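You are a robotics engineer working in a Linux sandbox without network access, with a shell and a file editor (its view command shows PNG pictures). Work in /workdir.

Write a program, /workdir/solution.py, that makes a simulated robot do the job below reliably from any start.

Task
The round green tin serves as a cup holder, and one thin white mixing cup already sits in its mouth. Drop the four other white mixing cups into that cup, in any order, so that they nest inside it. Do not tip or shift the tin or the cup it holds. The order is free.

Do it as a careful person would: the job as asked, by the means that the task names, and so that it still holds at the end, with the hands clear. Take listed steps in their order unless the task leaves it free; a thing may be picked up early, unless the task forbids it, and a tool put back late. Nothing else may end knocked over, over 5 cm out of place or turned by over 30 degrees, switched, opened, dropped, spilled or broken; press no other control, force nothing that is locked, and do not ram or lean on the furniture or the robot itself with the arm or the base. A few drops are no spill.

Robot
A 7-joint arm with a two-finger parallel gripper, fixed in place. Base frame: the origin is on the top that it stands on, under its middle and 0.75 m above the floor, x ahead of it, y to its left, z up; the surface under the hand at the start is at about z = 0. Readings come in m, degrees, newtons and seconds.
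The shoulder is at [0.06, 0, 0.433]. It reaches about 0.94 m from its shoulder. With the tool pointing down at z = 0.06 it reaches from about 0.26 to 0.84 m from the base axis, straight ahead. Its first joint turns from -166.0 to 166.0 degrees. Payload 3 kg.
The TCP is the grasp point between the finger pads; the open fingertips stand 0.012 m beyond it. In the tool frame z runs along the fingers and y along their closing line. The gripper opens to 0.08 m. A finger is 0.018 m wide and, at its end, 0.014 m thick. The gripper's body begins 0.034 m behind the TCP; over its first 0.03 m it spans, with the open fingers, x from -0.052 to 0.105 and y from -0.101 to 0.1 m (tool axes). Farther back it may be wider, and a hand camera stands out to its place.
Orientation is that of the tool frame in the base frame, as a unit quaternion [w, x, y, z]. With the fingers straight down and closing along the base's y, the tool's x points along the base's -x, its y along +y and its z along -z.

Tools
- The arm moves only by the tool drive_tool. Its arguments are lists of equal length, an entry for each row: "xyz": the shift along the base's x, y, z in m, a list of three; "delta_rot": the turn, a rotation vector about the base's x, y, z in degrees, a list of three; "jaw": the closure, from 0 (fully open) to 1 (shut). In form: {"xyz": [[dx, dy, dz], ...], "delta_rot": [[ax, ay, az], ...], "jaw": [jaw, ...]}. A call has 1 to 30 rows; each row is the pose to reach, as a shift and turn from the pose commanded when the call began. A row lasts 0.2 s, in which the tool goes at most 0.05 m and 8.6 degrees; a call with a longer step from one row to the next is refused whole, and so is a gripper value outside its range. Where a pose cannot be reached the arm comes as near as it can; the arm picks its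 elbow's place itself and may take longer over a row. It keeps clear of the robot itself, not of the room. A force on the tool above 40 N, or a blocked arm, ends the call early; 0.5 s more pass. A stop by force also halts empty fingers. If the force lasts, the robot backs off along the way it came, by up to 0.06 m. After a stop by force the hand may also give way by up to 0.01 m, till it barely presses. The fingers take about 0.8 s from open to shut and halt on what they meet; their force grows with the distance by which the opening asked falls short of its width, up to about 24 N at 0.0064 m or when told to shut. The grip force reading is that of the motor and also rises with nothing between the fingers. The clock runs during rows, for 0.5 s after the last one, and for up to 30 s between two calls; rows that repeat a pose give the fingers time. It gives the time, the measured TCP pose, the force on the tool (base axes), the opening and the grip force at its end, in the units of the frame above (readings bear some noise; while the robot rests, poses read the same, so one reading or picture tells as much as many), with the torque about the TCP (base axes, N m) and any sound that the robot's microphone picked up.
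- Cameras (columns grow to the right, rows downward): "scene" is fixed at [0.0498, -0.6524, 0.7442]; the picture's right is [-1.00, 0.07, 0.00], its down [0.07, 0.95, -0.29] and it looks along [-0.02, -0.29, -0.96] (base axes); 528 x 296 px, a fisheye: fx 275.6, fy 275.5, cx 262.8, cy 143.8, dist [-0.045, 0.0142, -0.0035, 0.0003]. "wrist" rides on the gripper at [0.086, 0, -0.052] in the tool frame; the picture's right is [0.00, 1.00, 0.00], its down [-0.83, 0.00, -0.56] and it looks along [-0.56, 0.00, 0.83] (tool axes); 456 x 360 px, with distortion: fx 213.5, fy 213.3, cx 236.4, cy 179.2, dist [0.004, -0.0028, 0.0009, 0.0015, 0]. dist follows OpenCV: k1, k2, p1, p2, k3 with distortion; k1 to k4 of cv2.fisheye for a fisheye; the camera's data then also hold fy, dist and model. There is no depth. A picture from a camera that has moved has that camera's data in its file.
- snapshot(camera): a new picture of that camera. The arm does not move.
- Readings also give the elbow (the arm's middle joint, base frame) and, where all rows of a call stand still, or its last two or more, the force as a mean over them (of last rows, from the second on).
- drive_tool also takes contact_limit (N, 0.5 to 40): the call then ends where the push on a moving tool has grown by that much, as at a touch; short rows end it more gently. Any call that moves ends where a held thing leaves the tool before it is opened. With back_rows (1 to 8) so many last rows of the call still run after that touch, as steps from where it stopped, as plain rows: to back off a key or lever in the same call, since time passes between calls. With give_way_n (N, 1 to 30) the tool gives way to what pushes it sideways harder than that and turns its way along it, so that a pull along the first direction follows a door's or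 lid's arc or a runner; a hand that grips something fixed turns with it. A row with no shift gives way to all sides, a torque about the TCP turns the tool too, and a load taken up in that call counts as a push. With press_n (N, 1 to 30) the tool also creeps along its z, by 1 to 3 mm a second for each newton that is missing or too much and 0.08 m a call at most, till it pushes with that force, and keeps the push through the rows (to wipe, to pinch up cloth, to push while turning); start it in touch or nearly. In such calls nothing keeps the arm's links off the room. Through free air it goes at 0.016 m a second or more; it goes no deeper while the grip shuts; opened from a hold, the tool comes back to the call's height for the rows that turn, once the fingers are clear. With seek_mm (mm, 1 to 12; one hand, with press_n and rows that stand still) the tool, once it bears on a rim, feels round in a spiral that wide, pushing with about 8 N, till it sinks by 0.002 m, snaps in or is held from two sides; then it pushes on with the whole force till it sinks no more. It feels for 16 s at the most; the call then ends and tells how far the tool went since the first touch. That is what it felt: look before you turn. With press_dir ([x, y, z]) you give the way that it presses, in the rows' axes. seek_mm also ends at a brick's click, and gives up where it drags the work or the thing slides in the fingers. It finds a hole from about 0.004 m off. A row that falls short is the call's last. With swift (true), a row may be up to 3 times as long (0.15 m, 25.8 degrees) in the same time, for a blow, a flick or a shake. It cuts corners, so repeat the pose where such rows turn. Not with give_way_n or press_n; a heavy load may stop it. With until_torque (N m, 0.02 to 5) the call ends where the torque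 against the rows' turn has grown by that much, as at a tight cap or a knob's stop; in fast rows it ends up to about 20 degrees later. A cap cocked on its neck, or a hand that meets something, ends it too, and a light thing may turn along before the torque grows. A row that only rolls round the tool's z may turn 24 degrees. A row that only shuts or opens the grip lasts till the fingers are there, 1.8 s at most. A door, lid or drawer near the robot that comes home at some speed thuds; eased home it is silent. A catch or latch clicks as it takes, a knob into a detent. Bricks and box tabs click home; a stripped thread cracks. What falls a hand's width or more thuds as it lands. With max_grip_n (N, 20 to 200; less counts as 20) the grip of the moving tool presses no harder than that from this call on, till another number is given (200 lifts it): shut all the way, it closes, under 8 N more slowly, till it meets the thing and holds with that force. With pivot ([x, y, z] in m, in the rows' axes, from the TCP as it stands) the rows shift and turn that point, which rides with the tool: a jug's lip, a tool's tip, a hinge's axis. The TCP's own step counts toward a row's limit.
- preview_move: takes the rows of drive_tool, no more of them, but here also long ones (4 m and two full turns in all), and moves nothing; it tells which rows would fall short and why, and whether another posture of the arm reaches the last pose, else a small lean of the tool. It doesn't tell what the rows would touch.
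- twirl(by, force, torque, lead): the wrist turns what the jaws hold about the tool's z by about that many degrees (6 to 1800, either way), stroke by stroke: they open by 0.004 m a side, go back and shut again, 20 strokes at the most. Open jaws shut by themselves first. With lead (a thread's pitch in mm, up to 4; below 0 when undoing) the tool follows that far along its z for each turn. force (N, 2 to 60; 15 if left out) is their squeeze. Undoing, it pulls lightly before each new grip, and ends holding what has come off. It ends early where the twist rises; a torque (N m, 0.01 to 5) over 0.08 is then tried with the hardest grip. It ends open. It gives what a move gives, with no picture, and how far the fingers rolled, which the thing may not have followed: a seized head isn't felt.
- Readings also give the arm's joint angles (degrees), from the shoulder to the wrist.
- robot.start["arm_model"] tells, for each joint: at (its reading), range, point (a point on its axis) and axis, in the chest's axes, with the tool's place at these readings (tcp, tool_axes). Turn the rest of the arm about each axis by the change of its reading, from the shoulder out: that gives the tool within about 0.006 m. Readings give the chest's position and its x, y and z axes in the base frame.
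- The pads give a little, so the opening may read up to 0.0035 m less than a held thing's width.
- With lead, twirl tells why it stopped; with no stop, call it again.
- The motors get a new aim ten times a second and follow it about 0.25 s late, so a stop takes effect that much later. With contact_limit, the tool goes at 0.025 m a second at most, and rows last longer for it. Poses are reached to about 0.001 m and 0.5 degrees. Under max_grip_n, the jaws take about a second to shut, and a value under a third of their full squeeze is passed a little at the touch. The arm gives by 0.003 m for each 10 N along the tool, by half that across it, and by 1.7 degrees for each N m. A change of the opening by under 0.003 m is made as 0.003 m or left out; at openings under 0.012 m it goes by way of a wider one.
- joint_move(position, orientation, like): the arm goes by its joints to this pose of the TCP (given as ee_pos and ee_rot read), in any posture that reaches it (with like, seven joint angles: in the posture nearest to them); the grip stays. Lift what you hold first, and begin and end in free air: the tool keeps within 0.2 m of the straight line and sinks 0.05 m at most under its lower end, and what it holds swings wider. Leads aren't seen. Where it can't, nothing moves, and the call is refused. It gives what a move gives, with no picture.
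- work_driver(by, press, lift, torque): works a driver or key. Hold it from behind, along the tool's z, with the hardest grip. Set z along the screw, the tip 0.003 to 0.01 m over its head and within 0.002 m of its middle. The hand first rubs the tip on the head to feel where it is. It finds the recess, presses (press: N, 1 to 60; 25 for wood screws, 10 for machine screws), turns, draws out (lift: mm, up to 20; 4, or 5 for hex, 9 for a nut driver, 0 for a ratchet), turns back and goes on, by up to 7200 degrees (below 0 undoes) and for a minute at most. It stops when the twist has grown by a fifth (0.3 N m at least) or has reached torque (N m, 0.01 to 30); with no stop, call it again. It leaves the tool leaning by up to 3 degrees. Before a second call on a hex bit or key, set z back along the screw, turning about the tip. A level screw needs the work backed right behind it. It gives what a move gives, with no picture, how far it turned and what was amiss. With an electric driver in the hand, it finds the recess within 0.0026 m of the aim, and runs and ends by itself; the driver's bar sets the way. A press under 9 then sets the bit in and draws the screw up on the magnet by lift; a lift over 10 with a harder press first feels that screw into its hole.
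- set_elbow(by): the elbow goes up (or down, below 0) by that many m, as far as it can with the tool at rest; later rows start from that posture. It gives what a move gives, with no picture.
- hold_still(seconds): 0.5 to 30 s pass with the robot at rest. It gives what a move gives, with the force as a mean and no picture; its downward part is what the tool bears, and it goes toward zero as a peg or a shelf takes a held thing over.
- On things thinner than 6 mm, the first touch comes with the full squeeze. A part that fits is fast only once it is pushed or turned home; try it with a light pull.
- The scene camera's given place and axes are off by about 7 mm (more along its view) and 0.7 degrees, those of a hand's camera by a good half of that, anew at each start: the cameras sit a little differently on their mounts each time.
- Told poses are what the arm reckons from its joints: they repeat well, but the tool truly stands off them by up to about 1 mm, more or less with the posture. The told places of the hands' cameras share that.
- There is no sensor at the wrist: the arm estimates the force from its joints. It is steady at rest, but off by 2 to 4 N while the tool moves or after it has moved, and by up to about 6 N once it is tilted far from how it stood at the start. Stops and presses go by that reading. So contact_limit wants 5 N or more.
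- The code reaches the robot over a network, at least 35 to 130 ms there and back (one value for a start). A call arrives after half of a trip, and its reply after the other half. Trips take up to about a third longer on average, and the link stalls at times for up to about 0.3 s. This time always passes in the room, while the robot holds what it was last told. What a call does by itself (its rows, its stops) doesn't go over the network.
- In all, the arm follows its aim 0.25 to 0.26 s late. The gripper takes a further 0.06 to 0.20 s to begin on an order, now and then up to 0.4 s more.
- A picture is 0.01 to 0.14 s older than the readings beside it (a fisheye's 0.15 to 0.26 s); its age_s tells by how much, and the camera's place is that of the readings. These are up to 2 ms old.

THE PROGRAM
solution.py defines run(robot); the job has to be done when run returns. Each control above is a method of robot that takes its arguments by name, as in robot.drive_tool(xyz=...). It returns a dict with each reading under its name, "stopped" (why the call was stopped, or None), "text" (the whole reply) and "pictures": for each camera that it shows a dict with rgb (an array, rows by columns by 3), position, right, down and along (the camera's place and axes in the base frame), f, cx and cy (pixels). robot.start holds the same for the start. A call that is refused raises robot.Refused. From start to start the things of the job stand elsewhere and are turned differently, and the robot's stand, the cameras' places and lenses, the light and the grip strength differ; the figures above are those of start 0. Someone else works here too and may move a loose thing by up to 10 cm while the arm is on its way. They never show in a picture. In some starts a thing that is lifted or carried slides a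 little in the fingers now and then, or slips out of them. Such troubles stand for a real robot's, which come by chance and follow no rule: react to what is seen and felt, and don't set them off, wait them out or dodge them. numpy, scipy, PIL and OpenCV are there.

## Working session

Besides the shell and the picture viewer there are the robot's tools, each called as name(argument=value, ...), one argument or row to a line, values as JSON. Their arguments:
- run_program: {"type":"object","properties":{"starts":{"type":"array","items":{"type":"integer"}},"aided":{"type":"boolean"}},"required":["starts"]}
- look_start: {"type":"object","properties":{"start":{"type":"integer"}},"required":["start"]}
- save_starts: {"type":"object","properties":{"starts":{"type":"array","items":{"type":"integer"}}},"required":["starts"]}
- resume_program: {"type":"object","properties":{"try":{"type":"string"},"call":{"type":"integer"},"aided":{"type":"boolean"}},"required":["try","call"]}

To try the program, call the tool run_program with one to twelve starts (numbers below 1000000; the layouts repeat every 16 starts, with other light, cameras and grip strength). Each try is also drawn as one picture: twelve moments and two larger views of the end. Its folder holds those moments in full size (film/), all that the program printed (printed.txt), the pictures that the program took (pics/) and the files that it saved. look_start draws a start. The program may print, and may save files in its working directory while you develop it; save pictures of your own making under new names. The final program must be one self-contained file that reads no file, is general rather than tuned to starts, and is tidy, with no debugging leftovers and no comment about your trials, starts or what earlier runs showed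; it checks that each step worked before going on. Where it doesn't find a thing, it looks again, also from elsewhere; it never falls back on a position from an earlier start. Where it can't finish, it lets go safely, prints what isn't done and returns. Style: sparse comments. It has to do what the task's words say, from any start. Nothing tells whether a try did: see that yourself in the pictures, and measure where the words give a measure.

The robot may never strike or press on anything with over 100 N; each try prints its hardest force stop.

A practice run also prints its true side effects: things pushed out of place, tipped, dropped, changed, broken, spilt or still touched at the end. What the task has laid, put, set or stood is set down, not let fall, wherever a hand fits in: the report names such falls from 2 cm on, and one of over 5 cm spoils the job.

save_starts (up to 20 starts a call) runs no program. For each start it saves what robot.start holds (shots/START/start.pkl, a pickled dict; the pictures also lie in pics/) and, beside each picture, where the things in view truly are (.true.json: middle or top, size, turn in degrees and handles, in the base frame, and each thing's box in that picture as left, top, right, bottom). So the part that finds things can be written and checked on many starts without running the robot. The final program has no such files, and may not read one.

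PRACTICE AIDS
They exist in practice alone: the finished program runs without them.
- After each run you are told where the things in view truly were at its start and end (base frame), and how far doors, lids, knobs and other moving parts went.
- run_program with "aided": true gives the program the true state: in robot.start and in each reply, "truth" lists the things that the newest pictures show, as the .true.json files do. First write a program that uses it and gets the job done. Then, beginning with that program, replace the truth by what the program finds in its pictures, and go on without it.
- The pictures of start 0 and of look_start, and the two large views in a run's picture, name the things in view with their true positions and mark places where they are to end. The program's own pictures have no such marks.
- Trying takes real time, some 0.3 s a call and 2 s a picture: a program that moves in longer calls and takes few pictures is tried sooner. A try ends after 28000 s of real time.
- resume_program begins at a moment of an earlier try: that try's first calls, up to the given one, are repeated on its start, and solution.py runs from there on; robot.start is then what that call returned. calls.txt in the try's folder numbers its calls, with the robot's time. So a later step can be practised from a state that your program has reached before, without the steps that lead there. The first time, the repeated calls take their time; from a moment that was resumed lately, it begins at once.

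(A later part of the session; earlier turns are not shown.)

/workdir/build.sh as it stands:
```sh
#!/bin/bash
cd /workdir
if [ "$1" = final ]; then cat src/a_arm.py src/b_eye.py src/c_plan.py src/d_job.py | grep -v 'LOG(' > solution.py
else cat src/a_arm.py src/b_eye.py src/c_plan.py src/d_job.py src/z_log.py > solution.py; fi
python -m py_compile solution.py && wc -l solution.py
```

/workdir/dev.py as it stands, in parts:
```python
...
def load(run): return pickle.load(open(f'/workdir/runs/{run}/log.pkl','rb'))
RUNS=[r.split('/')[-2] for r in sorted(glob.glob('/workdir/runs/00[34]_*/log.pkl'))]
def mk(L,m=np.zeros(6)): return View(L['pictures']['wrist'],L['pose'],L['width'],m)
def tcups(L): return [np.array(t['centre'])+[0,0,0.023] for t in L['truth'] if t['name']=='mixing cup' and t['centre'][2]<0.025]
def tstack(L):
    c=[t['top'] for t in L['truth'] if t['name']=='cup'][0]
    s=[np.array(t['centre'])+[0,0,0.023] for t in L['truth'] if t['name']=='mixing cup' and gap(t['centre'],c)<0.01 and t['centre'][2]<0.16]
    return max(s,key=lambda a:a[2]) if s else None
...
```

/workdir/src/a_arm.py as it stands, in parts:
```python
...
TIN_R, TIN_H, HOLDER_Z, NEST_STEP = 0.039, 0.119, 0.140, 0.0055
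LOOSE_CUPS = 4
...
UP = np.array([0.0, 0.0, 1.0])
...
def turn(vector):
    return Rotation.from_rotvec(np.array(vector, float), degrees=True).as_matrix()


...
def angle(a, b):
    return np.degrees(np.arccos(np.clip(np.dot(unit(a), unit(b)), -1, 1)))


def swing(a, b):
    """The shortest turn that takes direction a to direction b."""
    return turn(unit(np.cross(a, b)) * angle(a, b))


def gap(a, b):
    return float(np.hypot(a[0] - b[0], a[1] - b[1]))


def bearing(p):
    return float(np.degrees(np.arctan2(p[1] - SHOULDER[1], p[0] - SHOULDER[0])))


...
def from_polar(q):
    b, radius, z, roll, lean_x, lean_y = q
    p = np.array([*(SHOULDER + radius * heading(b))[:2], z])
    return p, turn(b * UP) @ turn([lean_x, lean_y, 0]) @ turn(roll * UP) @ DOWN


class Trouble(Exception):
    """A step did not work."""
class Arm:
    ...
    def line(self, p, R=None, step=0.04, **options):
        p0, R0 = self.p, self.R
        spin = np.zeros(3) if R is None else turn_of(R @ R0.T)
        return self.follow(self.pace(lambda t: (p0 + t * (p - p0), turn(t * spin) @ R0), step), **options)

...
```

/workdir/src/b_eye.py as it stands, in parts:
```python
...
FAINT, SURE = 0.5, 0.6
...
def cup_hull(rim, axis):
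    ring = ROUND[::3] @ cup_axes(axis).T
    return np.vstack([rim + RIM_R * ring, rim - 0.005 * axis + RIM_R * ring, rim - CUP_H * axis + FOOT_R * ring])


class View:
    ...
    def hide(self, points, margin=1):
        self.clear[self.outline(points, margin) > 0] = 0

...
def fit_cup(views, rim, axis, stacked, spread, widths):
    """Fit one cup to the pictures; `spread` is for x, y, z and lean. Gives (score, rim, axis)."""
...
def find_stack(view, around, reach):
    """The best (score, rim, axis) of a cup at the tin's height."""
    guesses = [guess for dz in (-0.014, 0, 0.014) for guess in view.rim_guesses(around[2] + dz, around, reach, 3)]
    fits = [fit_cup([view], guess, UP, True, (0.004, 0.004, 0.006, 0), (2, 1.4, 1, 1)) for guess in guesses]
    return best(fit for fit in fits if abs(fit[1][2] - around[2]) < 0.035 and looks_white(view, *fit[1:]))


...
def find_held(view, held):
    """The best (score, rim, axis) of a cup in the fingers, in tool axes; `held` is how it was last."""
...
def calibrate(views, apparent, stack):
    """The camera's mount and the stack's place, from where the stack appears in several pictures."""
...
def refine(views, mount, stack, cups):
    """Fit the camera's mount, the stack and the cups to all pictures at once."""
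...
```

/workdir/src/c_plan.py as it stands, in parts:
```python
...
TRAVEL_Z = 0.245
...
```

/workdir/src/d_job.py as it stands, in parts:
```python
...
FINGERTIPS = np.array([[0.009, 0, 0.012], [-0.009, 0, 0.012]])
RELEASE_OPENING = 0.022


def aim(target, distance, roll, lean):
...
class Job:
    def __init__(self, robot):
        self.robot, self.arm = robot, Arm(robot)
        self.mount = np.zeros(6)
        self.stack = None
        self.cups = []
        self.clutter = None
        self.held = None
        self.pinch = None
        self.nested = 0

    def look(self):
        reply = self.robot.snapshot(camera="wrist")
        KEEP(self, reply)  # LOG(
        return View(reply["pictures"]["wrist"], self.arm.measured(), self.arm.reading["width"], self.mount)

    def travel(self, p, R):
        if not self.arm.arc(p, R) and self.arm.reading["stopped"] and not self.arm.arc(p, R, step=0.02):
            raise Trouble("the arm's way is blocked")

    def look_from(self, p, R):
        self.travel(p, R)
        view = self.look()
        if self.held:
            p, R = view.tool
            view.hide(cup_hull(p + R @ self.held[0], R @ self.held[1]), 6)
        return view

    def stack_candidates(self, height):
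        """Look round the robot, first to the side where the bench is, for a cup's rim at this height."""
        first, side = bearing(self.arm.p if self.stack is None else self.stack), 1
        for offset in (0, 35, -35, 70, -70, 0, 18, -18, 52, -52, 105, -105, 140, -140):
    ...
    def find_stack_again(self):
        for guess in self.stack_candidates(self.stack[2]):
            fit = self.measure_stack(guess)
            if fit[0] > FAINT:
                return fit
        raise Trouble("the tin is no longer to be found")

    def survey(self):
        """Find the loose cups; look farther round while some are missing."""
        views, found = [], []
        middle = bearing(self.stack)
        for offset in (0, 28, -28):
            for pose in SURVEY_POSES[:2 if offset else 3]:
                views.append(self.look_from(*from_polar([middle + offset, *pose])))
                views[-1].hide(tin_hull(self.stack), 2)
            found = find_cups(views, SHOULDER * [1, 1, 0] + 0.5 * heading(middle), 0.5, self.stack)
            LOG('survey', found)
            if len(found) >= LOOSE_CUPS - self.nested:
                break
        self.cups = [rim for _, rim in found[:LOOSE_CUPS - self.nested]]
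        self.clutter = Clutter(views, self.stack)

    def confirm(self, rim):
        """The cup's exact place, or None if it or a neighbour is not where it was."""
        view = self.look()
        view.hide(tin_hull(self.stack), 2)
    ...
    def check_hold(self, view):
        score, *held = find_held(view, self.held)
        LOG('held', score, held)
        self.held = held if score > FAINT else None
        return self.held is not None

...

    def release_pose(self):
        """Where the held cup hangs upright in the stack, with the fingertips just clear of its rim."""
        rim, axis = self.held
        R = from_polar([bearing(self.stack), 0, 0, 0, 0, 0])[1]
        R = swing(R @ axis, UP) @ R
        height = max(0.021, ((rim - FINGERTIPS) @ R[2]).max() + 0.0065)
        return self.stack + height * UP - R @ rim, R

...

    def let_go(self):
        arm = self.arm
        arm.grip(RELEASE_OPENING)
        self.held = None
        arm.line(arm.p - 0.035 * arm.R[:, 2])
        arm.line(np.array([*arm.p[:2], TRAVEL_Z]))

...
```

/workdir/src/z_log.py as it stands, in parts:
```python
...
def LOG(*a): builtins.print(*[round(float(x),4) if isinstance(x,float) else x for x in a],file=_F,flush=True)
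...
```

```bash
cd /workdir && cat > acc.py <<'EOF'
from dev import *
import sys,re
for run in sys.argv[1:]:
    print(run)
    lines=open(f'runs/{run}/log.txt').read().split('\n'); log=load(run); k=0
    for l in lines:
        if l.startswith('PIC'): k=int(l.split()[1]); L=log[k]
        if l.startswith('rise'):
            ts=tstack(L); print('  ',l,'| true top',ts, 'stack est before',L['stack'], [(t['centre'][2],t['tilt']) for t in L['truth'] if t['name']=='mixing cup' and t['centre'][2]>0.1])
        if l.startswith(('entry','over')): print('  ',l)
EOF
python acc.py 005_start17 005_start16
```

```text
005_start17
   over 0.7296 [ 0.0014 -0.      0.0004]
   entry (0.6665784160890429, 0.5555555555555556) [ 0.0005  0.0005 -0.0005] 0.1284
   rise 0.0055 1.1233 [-0.0012 -0.0004  0.0055] | true top [0.45  0.02  0.146] stack est before [0.45109161 0.02058987 0.14      ] [(0.123, 0), (0.118, 0)]
   over 0.7201 [ 0.0013 -0.0002  0.0002]
   entry (0.6301929831358435, 0.5555555555555556) [-0.      0.0004 -0.0007] 0.2209
   rise 0.0056 1.6846 [0.0016 0.0012 0.0056] | true top [0.451 0.02  0.152] stack est before [0.45109161 0.02058987 0.14551032] [(0.123, 0), (0.129, 0), (0.118, 0)]
   over 0.7249 [0.0027 0.0004 0.0002]
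   entry (0.5883872473896995, 0.5416666666666666) [0.     0.     0.0003] 0.3366
   rise 0.0061 1.7587 [0.0016 0.0011 0.0061] | true top [0.451 0.02  0.157] stack est before [0.45109161 0.02058987 0.15113731] [(0.124, 0), (0.129, 0), (0.134, 0), (0.118, 0)]
   over 0.6864 [ 0.0024  0.0005 -0.    ]
   entry (0.5673017754673774, 0.5277777777777778) [ 0.0002  0.0006 -0.0006] 0.3146
   rise 0.008 1.3733 [0.0014 0.0011 0.008 ] | true top [0.451 0.021 0.166] stack est before [0.45109161 0.02058987 0.15726929] [(0.124, 0), (0.129, 0), (0.135, 0), (0.143, 0), (0.119, 0)]
005_start16
   over 0.8249 [0.0006 0.0013 0.0002]
   entry (0.7311816764635493, 0.3888888888888889) [ 0.0002  0.0003 -0.0014] 1.1851
   rise 0.0077 1.7556 [ 0.0007 -0.0008  0.0077] | true top [ 0.02  -0.45   0.149] stack est before [ 0.02007639 -0.44740001  0.14      ] [(0.126, 0), (0.118, 0)]
   over 0.6842 [-0.0003 -0.0021 -0.0001]
   entry (0.6992492511447367, 0.5277777777777778) [-0.0006  0.0001 -0.0003] 0.8298
   rise 0.0055 1.9926 [ 0.0009 -0.0011  0.0055] | true top [ 0.02  -0.45   0.154] stack est before [ 0.02007639 -0.44740001  0.14773827] [(0.126, 0), (0.131, 0), (0.118, 0)]
   over 0.607 [ 0.0002 -0.0032 -0.    ]
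   entry (0.5893819561121096, 0.5277777777777778) [-0.0005 -0.001  -0.0013] 1.0912
   rise 0.0054 2.0456 [ 0.0013 -0.002   0.0054] | true top [ 0.02  -0.451  0.16 ] stack est before [ 0.02007639 -0.44740001  0.15326294] [(0.126, 0), (0.137, 0), (0.132, 0), (0.118, 0)]
   over 0.7465 [-0.0002 -0.0032 -0.0003]
   entry (0.5836119022260298, 0.5416666666666666) [-0.0001 -0.0005 -0.0005] 0.5689
   rise 0.0056 2.0874 [ 0.0013 -0.001   0.0056] | true top [ 0.02  -0.45   0.165] stack est before [ 0.02007639 -0.44740001  0.15865998] [(0.126, 0), (0.137, 0), (0.132, 0), (0.142, 0), (0.118, 0)]
```

```bash
cd /workdir && cat > ev2.py <<'EOF'
from dev import *
import sys
from multiprocessing import Pool
RUNS2=RUNS+[r.split('/')[-2] for r in sorted(glob.glob('/workdir/runs/005_*/log.pkl'))]
def one(run):
    out=[]
    log=load(run)
    cal=[L for L in log if L['tag'] in('calib','find_tin')][-3:]; sur=[L for L in log if L['tag']=='survey'][:3]
    T=tstack(cal[1]); T[2]=HOLDER_Z
    V=[mk(L) for L in cal]; F=[find_stack(v,T+[.005,.005,0],0.04) for v in V]
    mA,sA=calibrate(V,[f[1] for f in F],T+[.005,.005,0])
    S=[mk(L,mA) for L in sur]
    mB,sB=refine(V+S,mA,sA,tcups(sur[0]))
    pl=[L for L in log if L['tag'] in('over','entry','place')]
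    for Lo,Le in zip(pl[::2],pl[1::2]):
        row={}
        for nm,m,st in(('A',mA,sA),('B',mB,sB)):
            est={}
            for key,L in(('o',Lo),('e',Le)):
                v=mk(L,m); p,R=v.tool; s,rim,ax=find_held(v,L['held'])
                c=p+R@(rim-0.023*ax); tc=min([np.array(t['centre']) for t in L['truth'] if t['name']=='mixing cup'],key=lambda x:np.linalg.norm(x-c))
                v.hide(cup_hull(p+R@rim,R@ax),3); ts=tstack(L)
                if ts is None: break
                s,r2,_=fit_cup([v],np.array([*st[:2],ts[2]]),UP,True,(.002,.002,.0005,0),(2,1.4,1,1))
                est[key]=(c-tc,r2-ts,s)
            else:
                fl=np.sign(L['held'][0][1]); B=turn(-bearing(T)*UP)*np.array([[1],[fl],[1]])
                h=est['e'][0]
                row[nm+'held']=B@h; row[nm+'st']=B@(st-T)
                row[nm+'cal']=B@(h-(st-T)); row[nm+'over']=B@(h-est['o'][1]); row[nm+'entry']=B@(h-est['e'][1]); row[nm+'sc']=np.array([est['o'][2],est['e'][2],0])/1000
                row[nm+'mix']=(row[nm+'cal']+row[nm+'over']+row[nm+'entry'])/3
        if row: out.append(row)
    return out
if __name__=='__main__':
    rows=sum(Pool(4).map(one,RUNS2),[])
    for k in rows[0]:
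        a=1000*np.array([r[k] for r in rows if k in r]); print(f'{k:8}',len(a),'mean',a.mean(0).round(2),'sd',a.std(0).round(2),'min',a.min(0).round(2),'max',a.max(0).round(2),'worst xy',np.hypot(*a[:,:2].T).max().round(1))
EOF
nproc; time OMP_NUM_THREADS=1 python ev2.py
```

```text
2
Aheld    69 mean [ 2.44  1.37 -4.86] sd [1.59 1.44 1.13] min [-2.39 -1.93 -8.24] max [ 5.57  4.45 -1.85] worst xy 7.0
Ast      69 mean [-0.32  0.16  0.  ] sd [1.21 1.14 0.  ] min [-2.6  -2.09  0.  ] max [1.72 2.09 0.  ] worst xy 2.6
Acal     69 mean [ 2.76  1.21 -4.86] sd [0.98 0.71 1.13] min [-0.15 -0.95 -8.24] max [ 5.3   2.7  -1.85] worst xy 5.7
Aover    69 mean [ 1.77  1.34 -4.89] sd [0.8  0.86 1.17] min [-0.15 -0.76 -8.4 ] max [ 4.52  3.86 -1.96] worst xy 5.9
Aentry   69 mean [ 2.36  1.41 -4.48] sd [0.91 0.81 1.2 ] min [ 0.2  -0.4  -8.13] max [ 4.48  4.18 -1.54] worst xy 5.7
Asc      69 mean [0.71 0.72 0.  ] sd [0.05 0.07 0.  ] min [0.58 0.61 0.  ] max [0.84 0.88 0.  ] worst xy 1.1
Amix     69 mean [ 2.29  1.32 -4.74] sd [0.76 0.71 1.15] min [ 0.24 -0.7  -8.26] max [ 4.04  3.1  -1.78] worst xy 4.8
Bheld    69 mean [-1.27  0.31 -0.8 ] sd [1.33 1.22 0.69] min [-4.49 -2.13 -2.26] max [1.16 2.49 1.19] worst xy 4.5
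Bst      69 mean [-0.44  0.07  0.  ] sd [1.2  0.98 0.  ] min [-2.83 -1.72  0.  ] max [1.44 1.72 0.  ] worst xy 2.8
Bcal     69 mean [-0.84  0.24 -0.8 ] sd [0.67 0.59 0.69] min [-2.3  -1.12 -2.26] max [0.45 1.45 1.19] worst xy 2.3
Bover    69 mean [-0.14  0.39 -1.32] sd [0.74 0.57 0.74] min [-2.38 -1.06 -2.8 ] max [1.63 1.56 0.77] worst xy 2.5
Bentry   69 mean [ 0.49  0.52 -0.84] sd [0.67 0.53 0.75] min [-0.85 -0.46 -2.43] max [2.32 2.37 1.2 ] worst xy 3.1
Bsc      69 mean [0.68 0.73 0.  ] sd [0.05 0.08 0.  ] min [0.56 0.62 0.  ] max [0.85 0.89 0.  ] worst xy 1.2
Bmix     69 mean [-0.16  0.38 -0.99] sd [0.59 0.48 0.72] min [-1.81 -0.74 -2.5 ] max [0.92 1.56 1.05] worst xy 1.8
real	0m34.675s
user	0m56.074s
sys	0m7.761s
```

```bash
cd /workdir && python - <<'EOF'
s=open('src/d_job.py').read()
a=s.index("    def release_pose(self):"); b=s.index("    def let_go(self):")
s=s[:a]+'''    def release_pose(self, stack):
        """Where the held cup hangs upright in the stack, with the fingertips just clear of its rim."""
        rim, axis = self.held
        R = from_polar([bearing(stack), 0, 0, 0, 0, 0])[1]
        R = swing(R @ axis, UP) @ R
        height = max(0.021, ((rim - FINGERTIPS) @ R[2]).max() + 0.0065)
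        return stack + height * UP - R @ rim, R

    def sight(self):
        """Measure the held cup and the stack in one picture. Gives the release pose, or None if either is gone."""
        view = self.look()
        if not self.check_hold(view):
            return None
        self.hide_held(view)
        score, rim, _ = fit_cup([view], self.stack, UP, True, (0.002, 0.002, 0.0005, 0), (2, 1.4, 1, 1))
        LOG('sight', score, rim - self.stack)
        if score < FAINT or gap(rim, self.stack) > 0.005:
            return None
        return self.release_pose((rim + self.stack) / 2)

    def place(self):
        """Lower the held cup into the stack and let go; tells whether it got that far."""
        arm = self.arm
        for _ in range(4):
            p, R = self.release_pose(self.stack)
            self.travel(np.array([*p[:2], TRAVEL_Z + 0.01]), R)
            pose = self.sight()
            for _ in range(4):
                if pose is None:
                    break
                p, R = pose
                arm.line(p + ENTRY_HEIGHT * UP, R)
                pose = self.sight()
                if pose and gap(pose[0], p) < 0.002 and angle(R @ self.held[1], UP) < 4:
                    arm.line(pose[0] + ENTRY_HEIGHT * UP, pose[1])
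                    if arm.line(pose[0], contact_limit=6):
                        self.let_go()
                        return True
                    break
            arm.line(np.array([*arm.p[:2], TRAVEL_Z + 0.01]))
            if not self.held:
                return False
            self.stack[:2] = self.find_stack_again()[1][:2]
        raise Trouble("the cup could not be lined up with the stack")

'''+s[b:]
s=s.replace('''        view = self.look()
        if self.held:
            p, R = view.tool
            view.hide(cup_hull(p + R @ self.held[0], R @ self.held[1]), 6)
        return view
''','''        view = self.look()
        if self.held:
            self.hide_held(view)
        return view

    def hide_held(self, view):
        p, R = view.tool
        view.hide(cup_hull(p + R @ self.held[0], R @ self.held[1]), 3)
''')
s=s.replace("RELEASE_OPENING = 0.022\n","RELEASE_OPENING = 0.022\nENTRY_HEIGHT = 0.033\n")
s=s.replace('''        self.cups = [rim for _, rim in found[:LOOSE_CUPS - self.nested]]
''','''        self.cups = [rim for _, rim in found[:LOOSE_CUPS - self.nested]]
        if self.stack_views and self.cups:
            self.mount, self.stack = refine(self.stack_views + views, self.mount, self.stack, self.cups)
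            self.stack_views = []
            LOG('refined', self.mount, self.stack)
''')
s=s.replace("        self.stack = None\n","        self.stack = None\n        self.stack_views = []\n",1)
s=s.replace("""        self.held = held if score > FAINT else None
""","""        if score <= FAINT or np.linalg.norm(held[0] - self.held[0]) > 0.004: print('SLID', round(score, 2), held and held[0] is not None and (held[0] - self.held[0]).round(3), sys._getframe(1).f_code.co_name)  # LOG(
        self.held = held if score > FAINT else None
""")
open('src/d_job.py','w').write(s)
EOF
./build.sh
```

```text
905 solution.py
```

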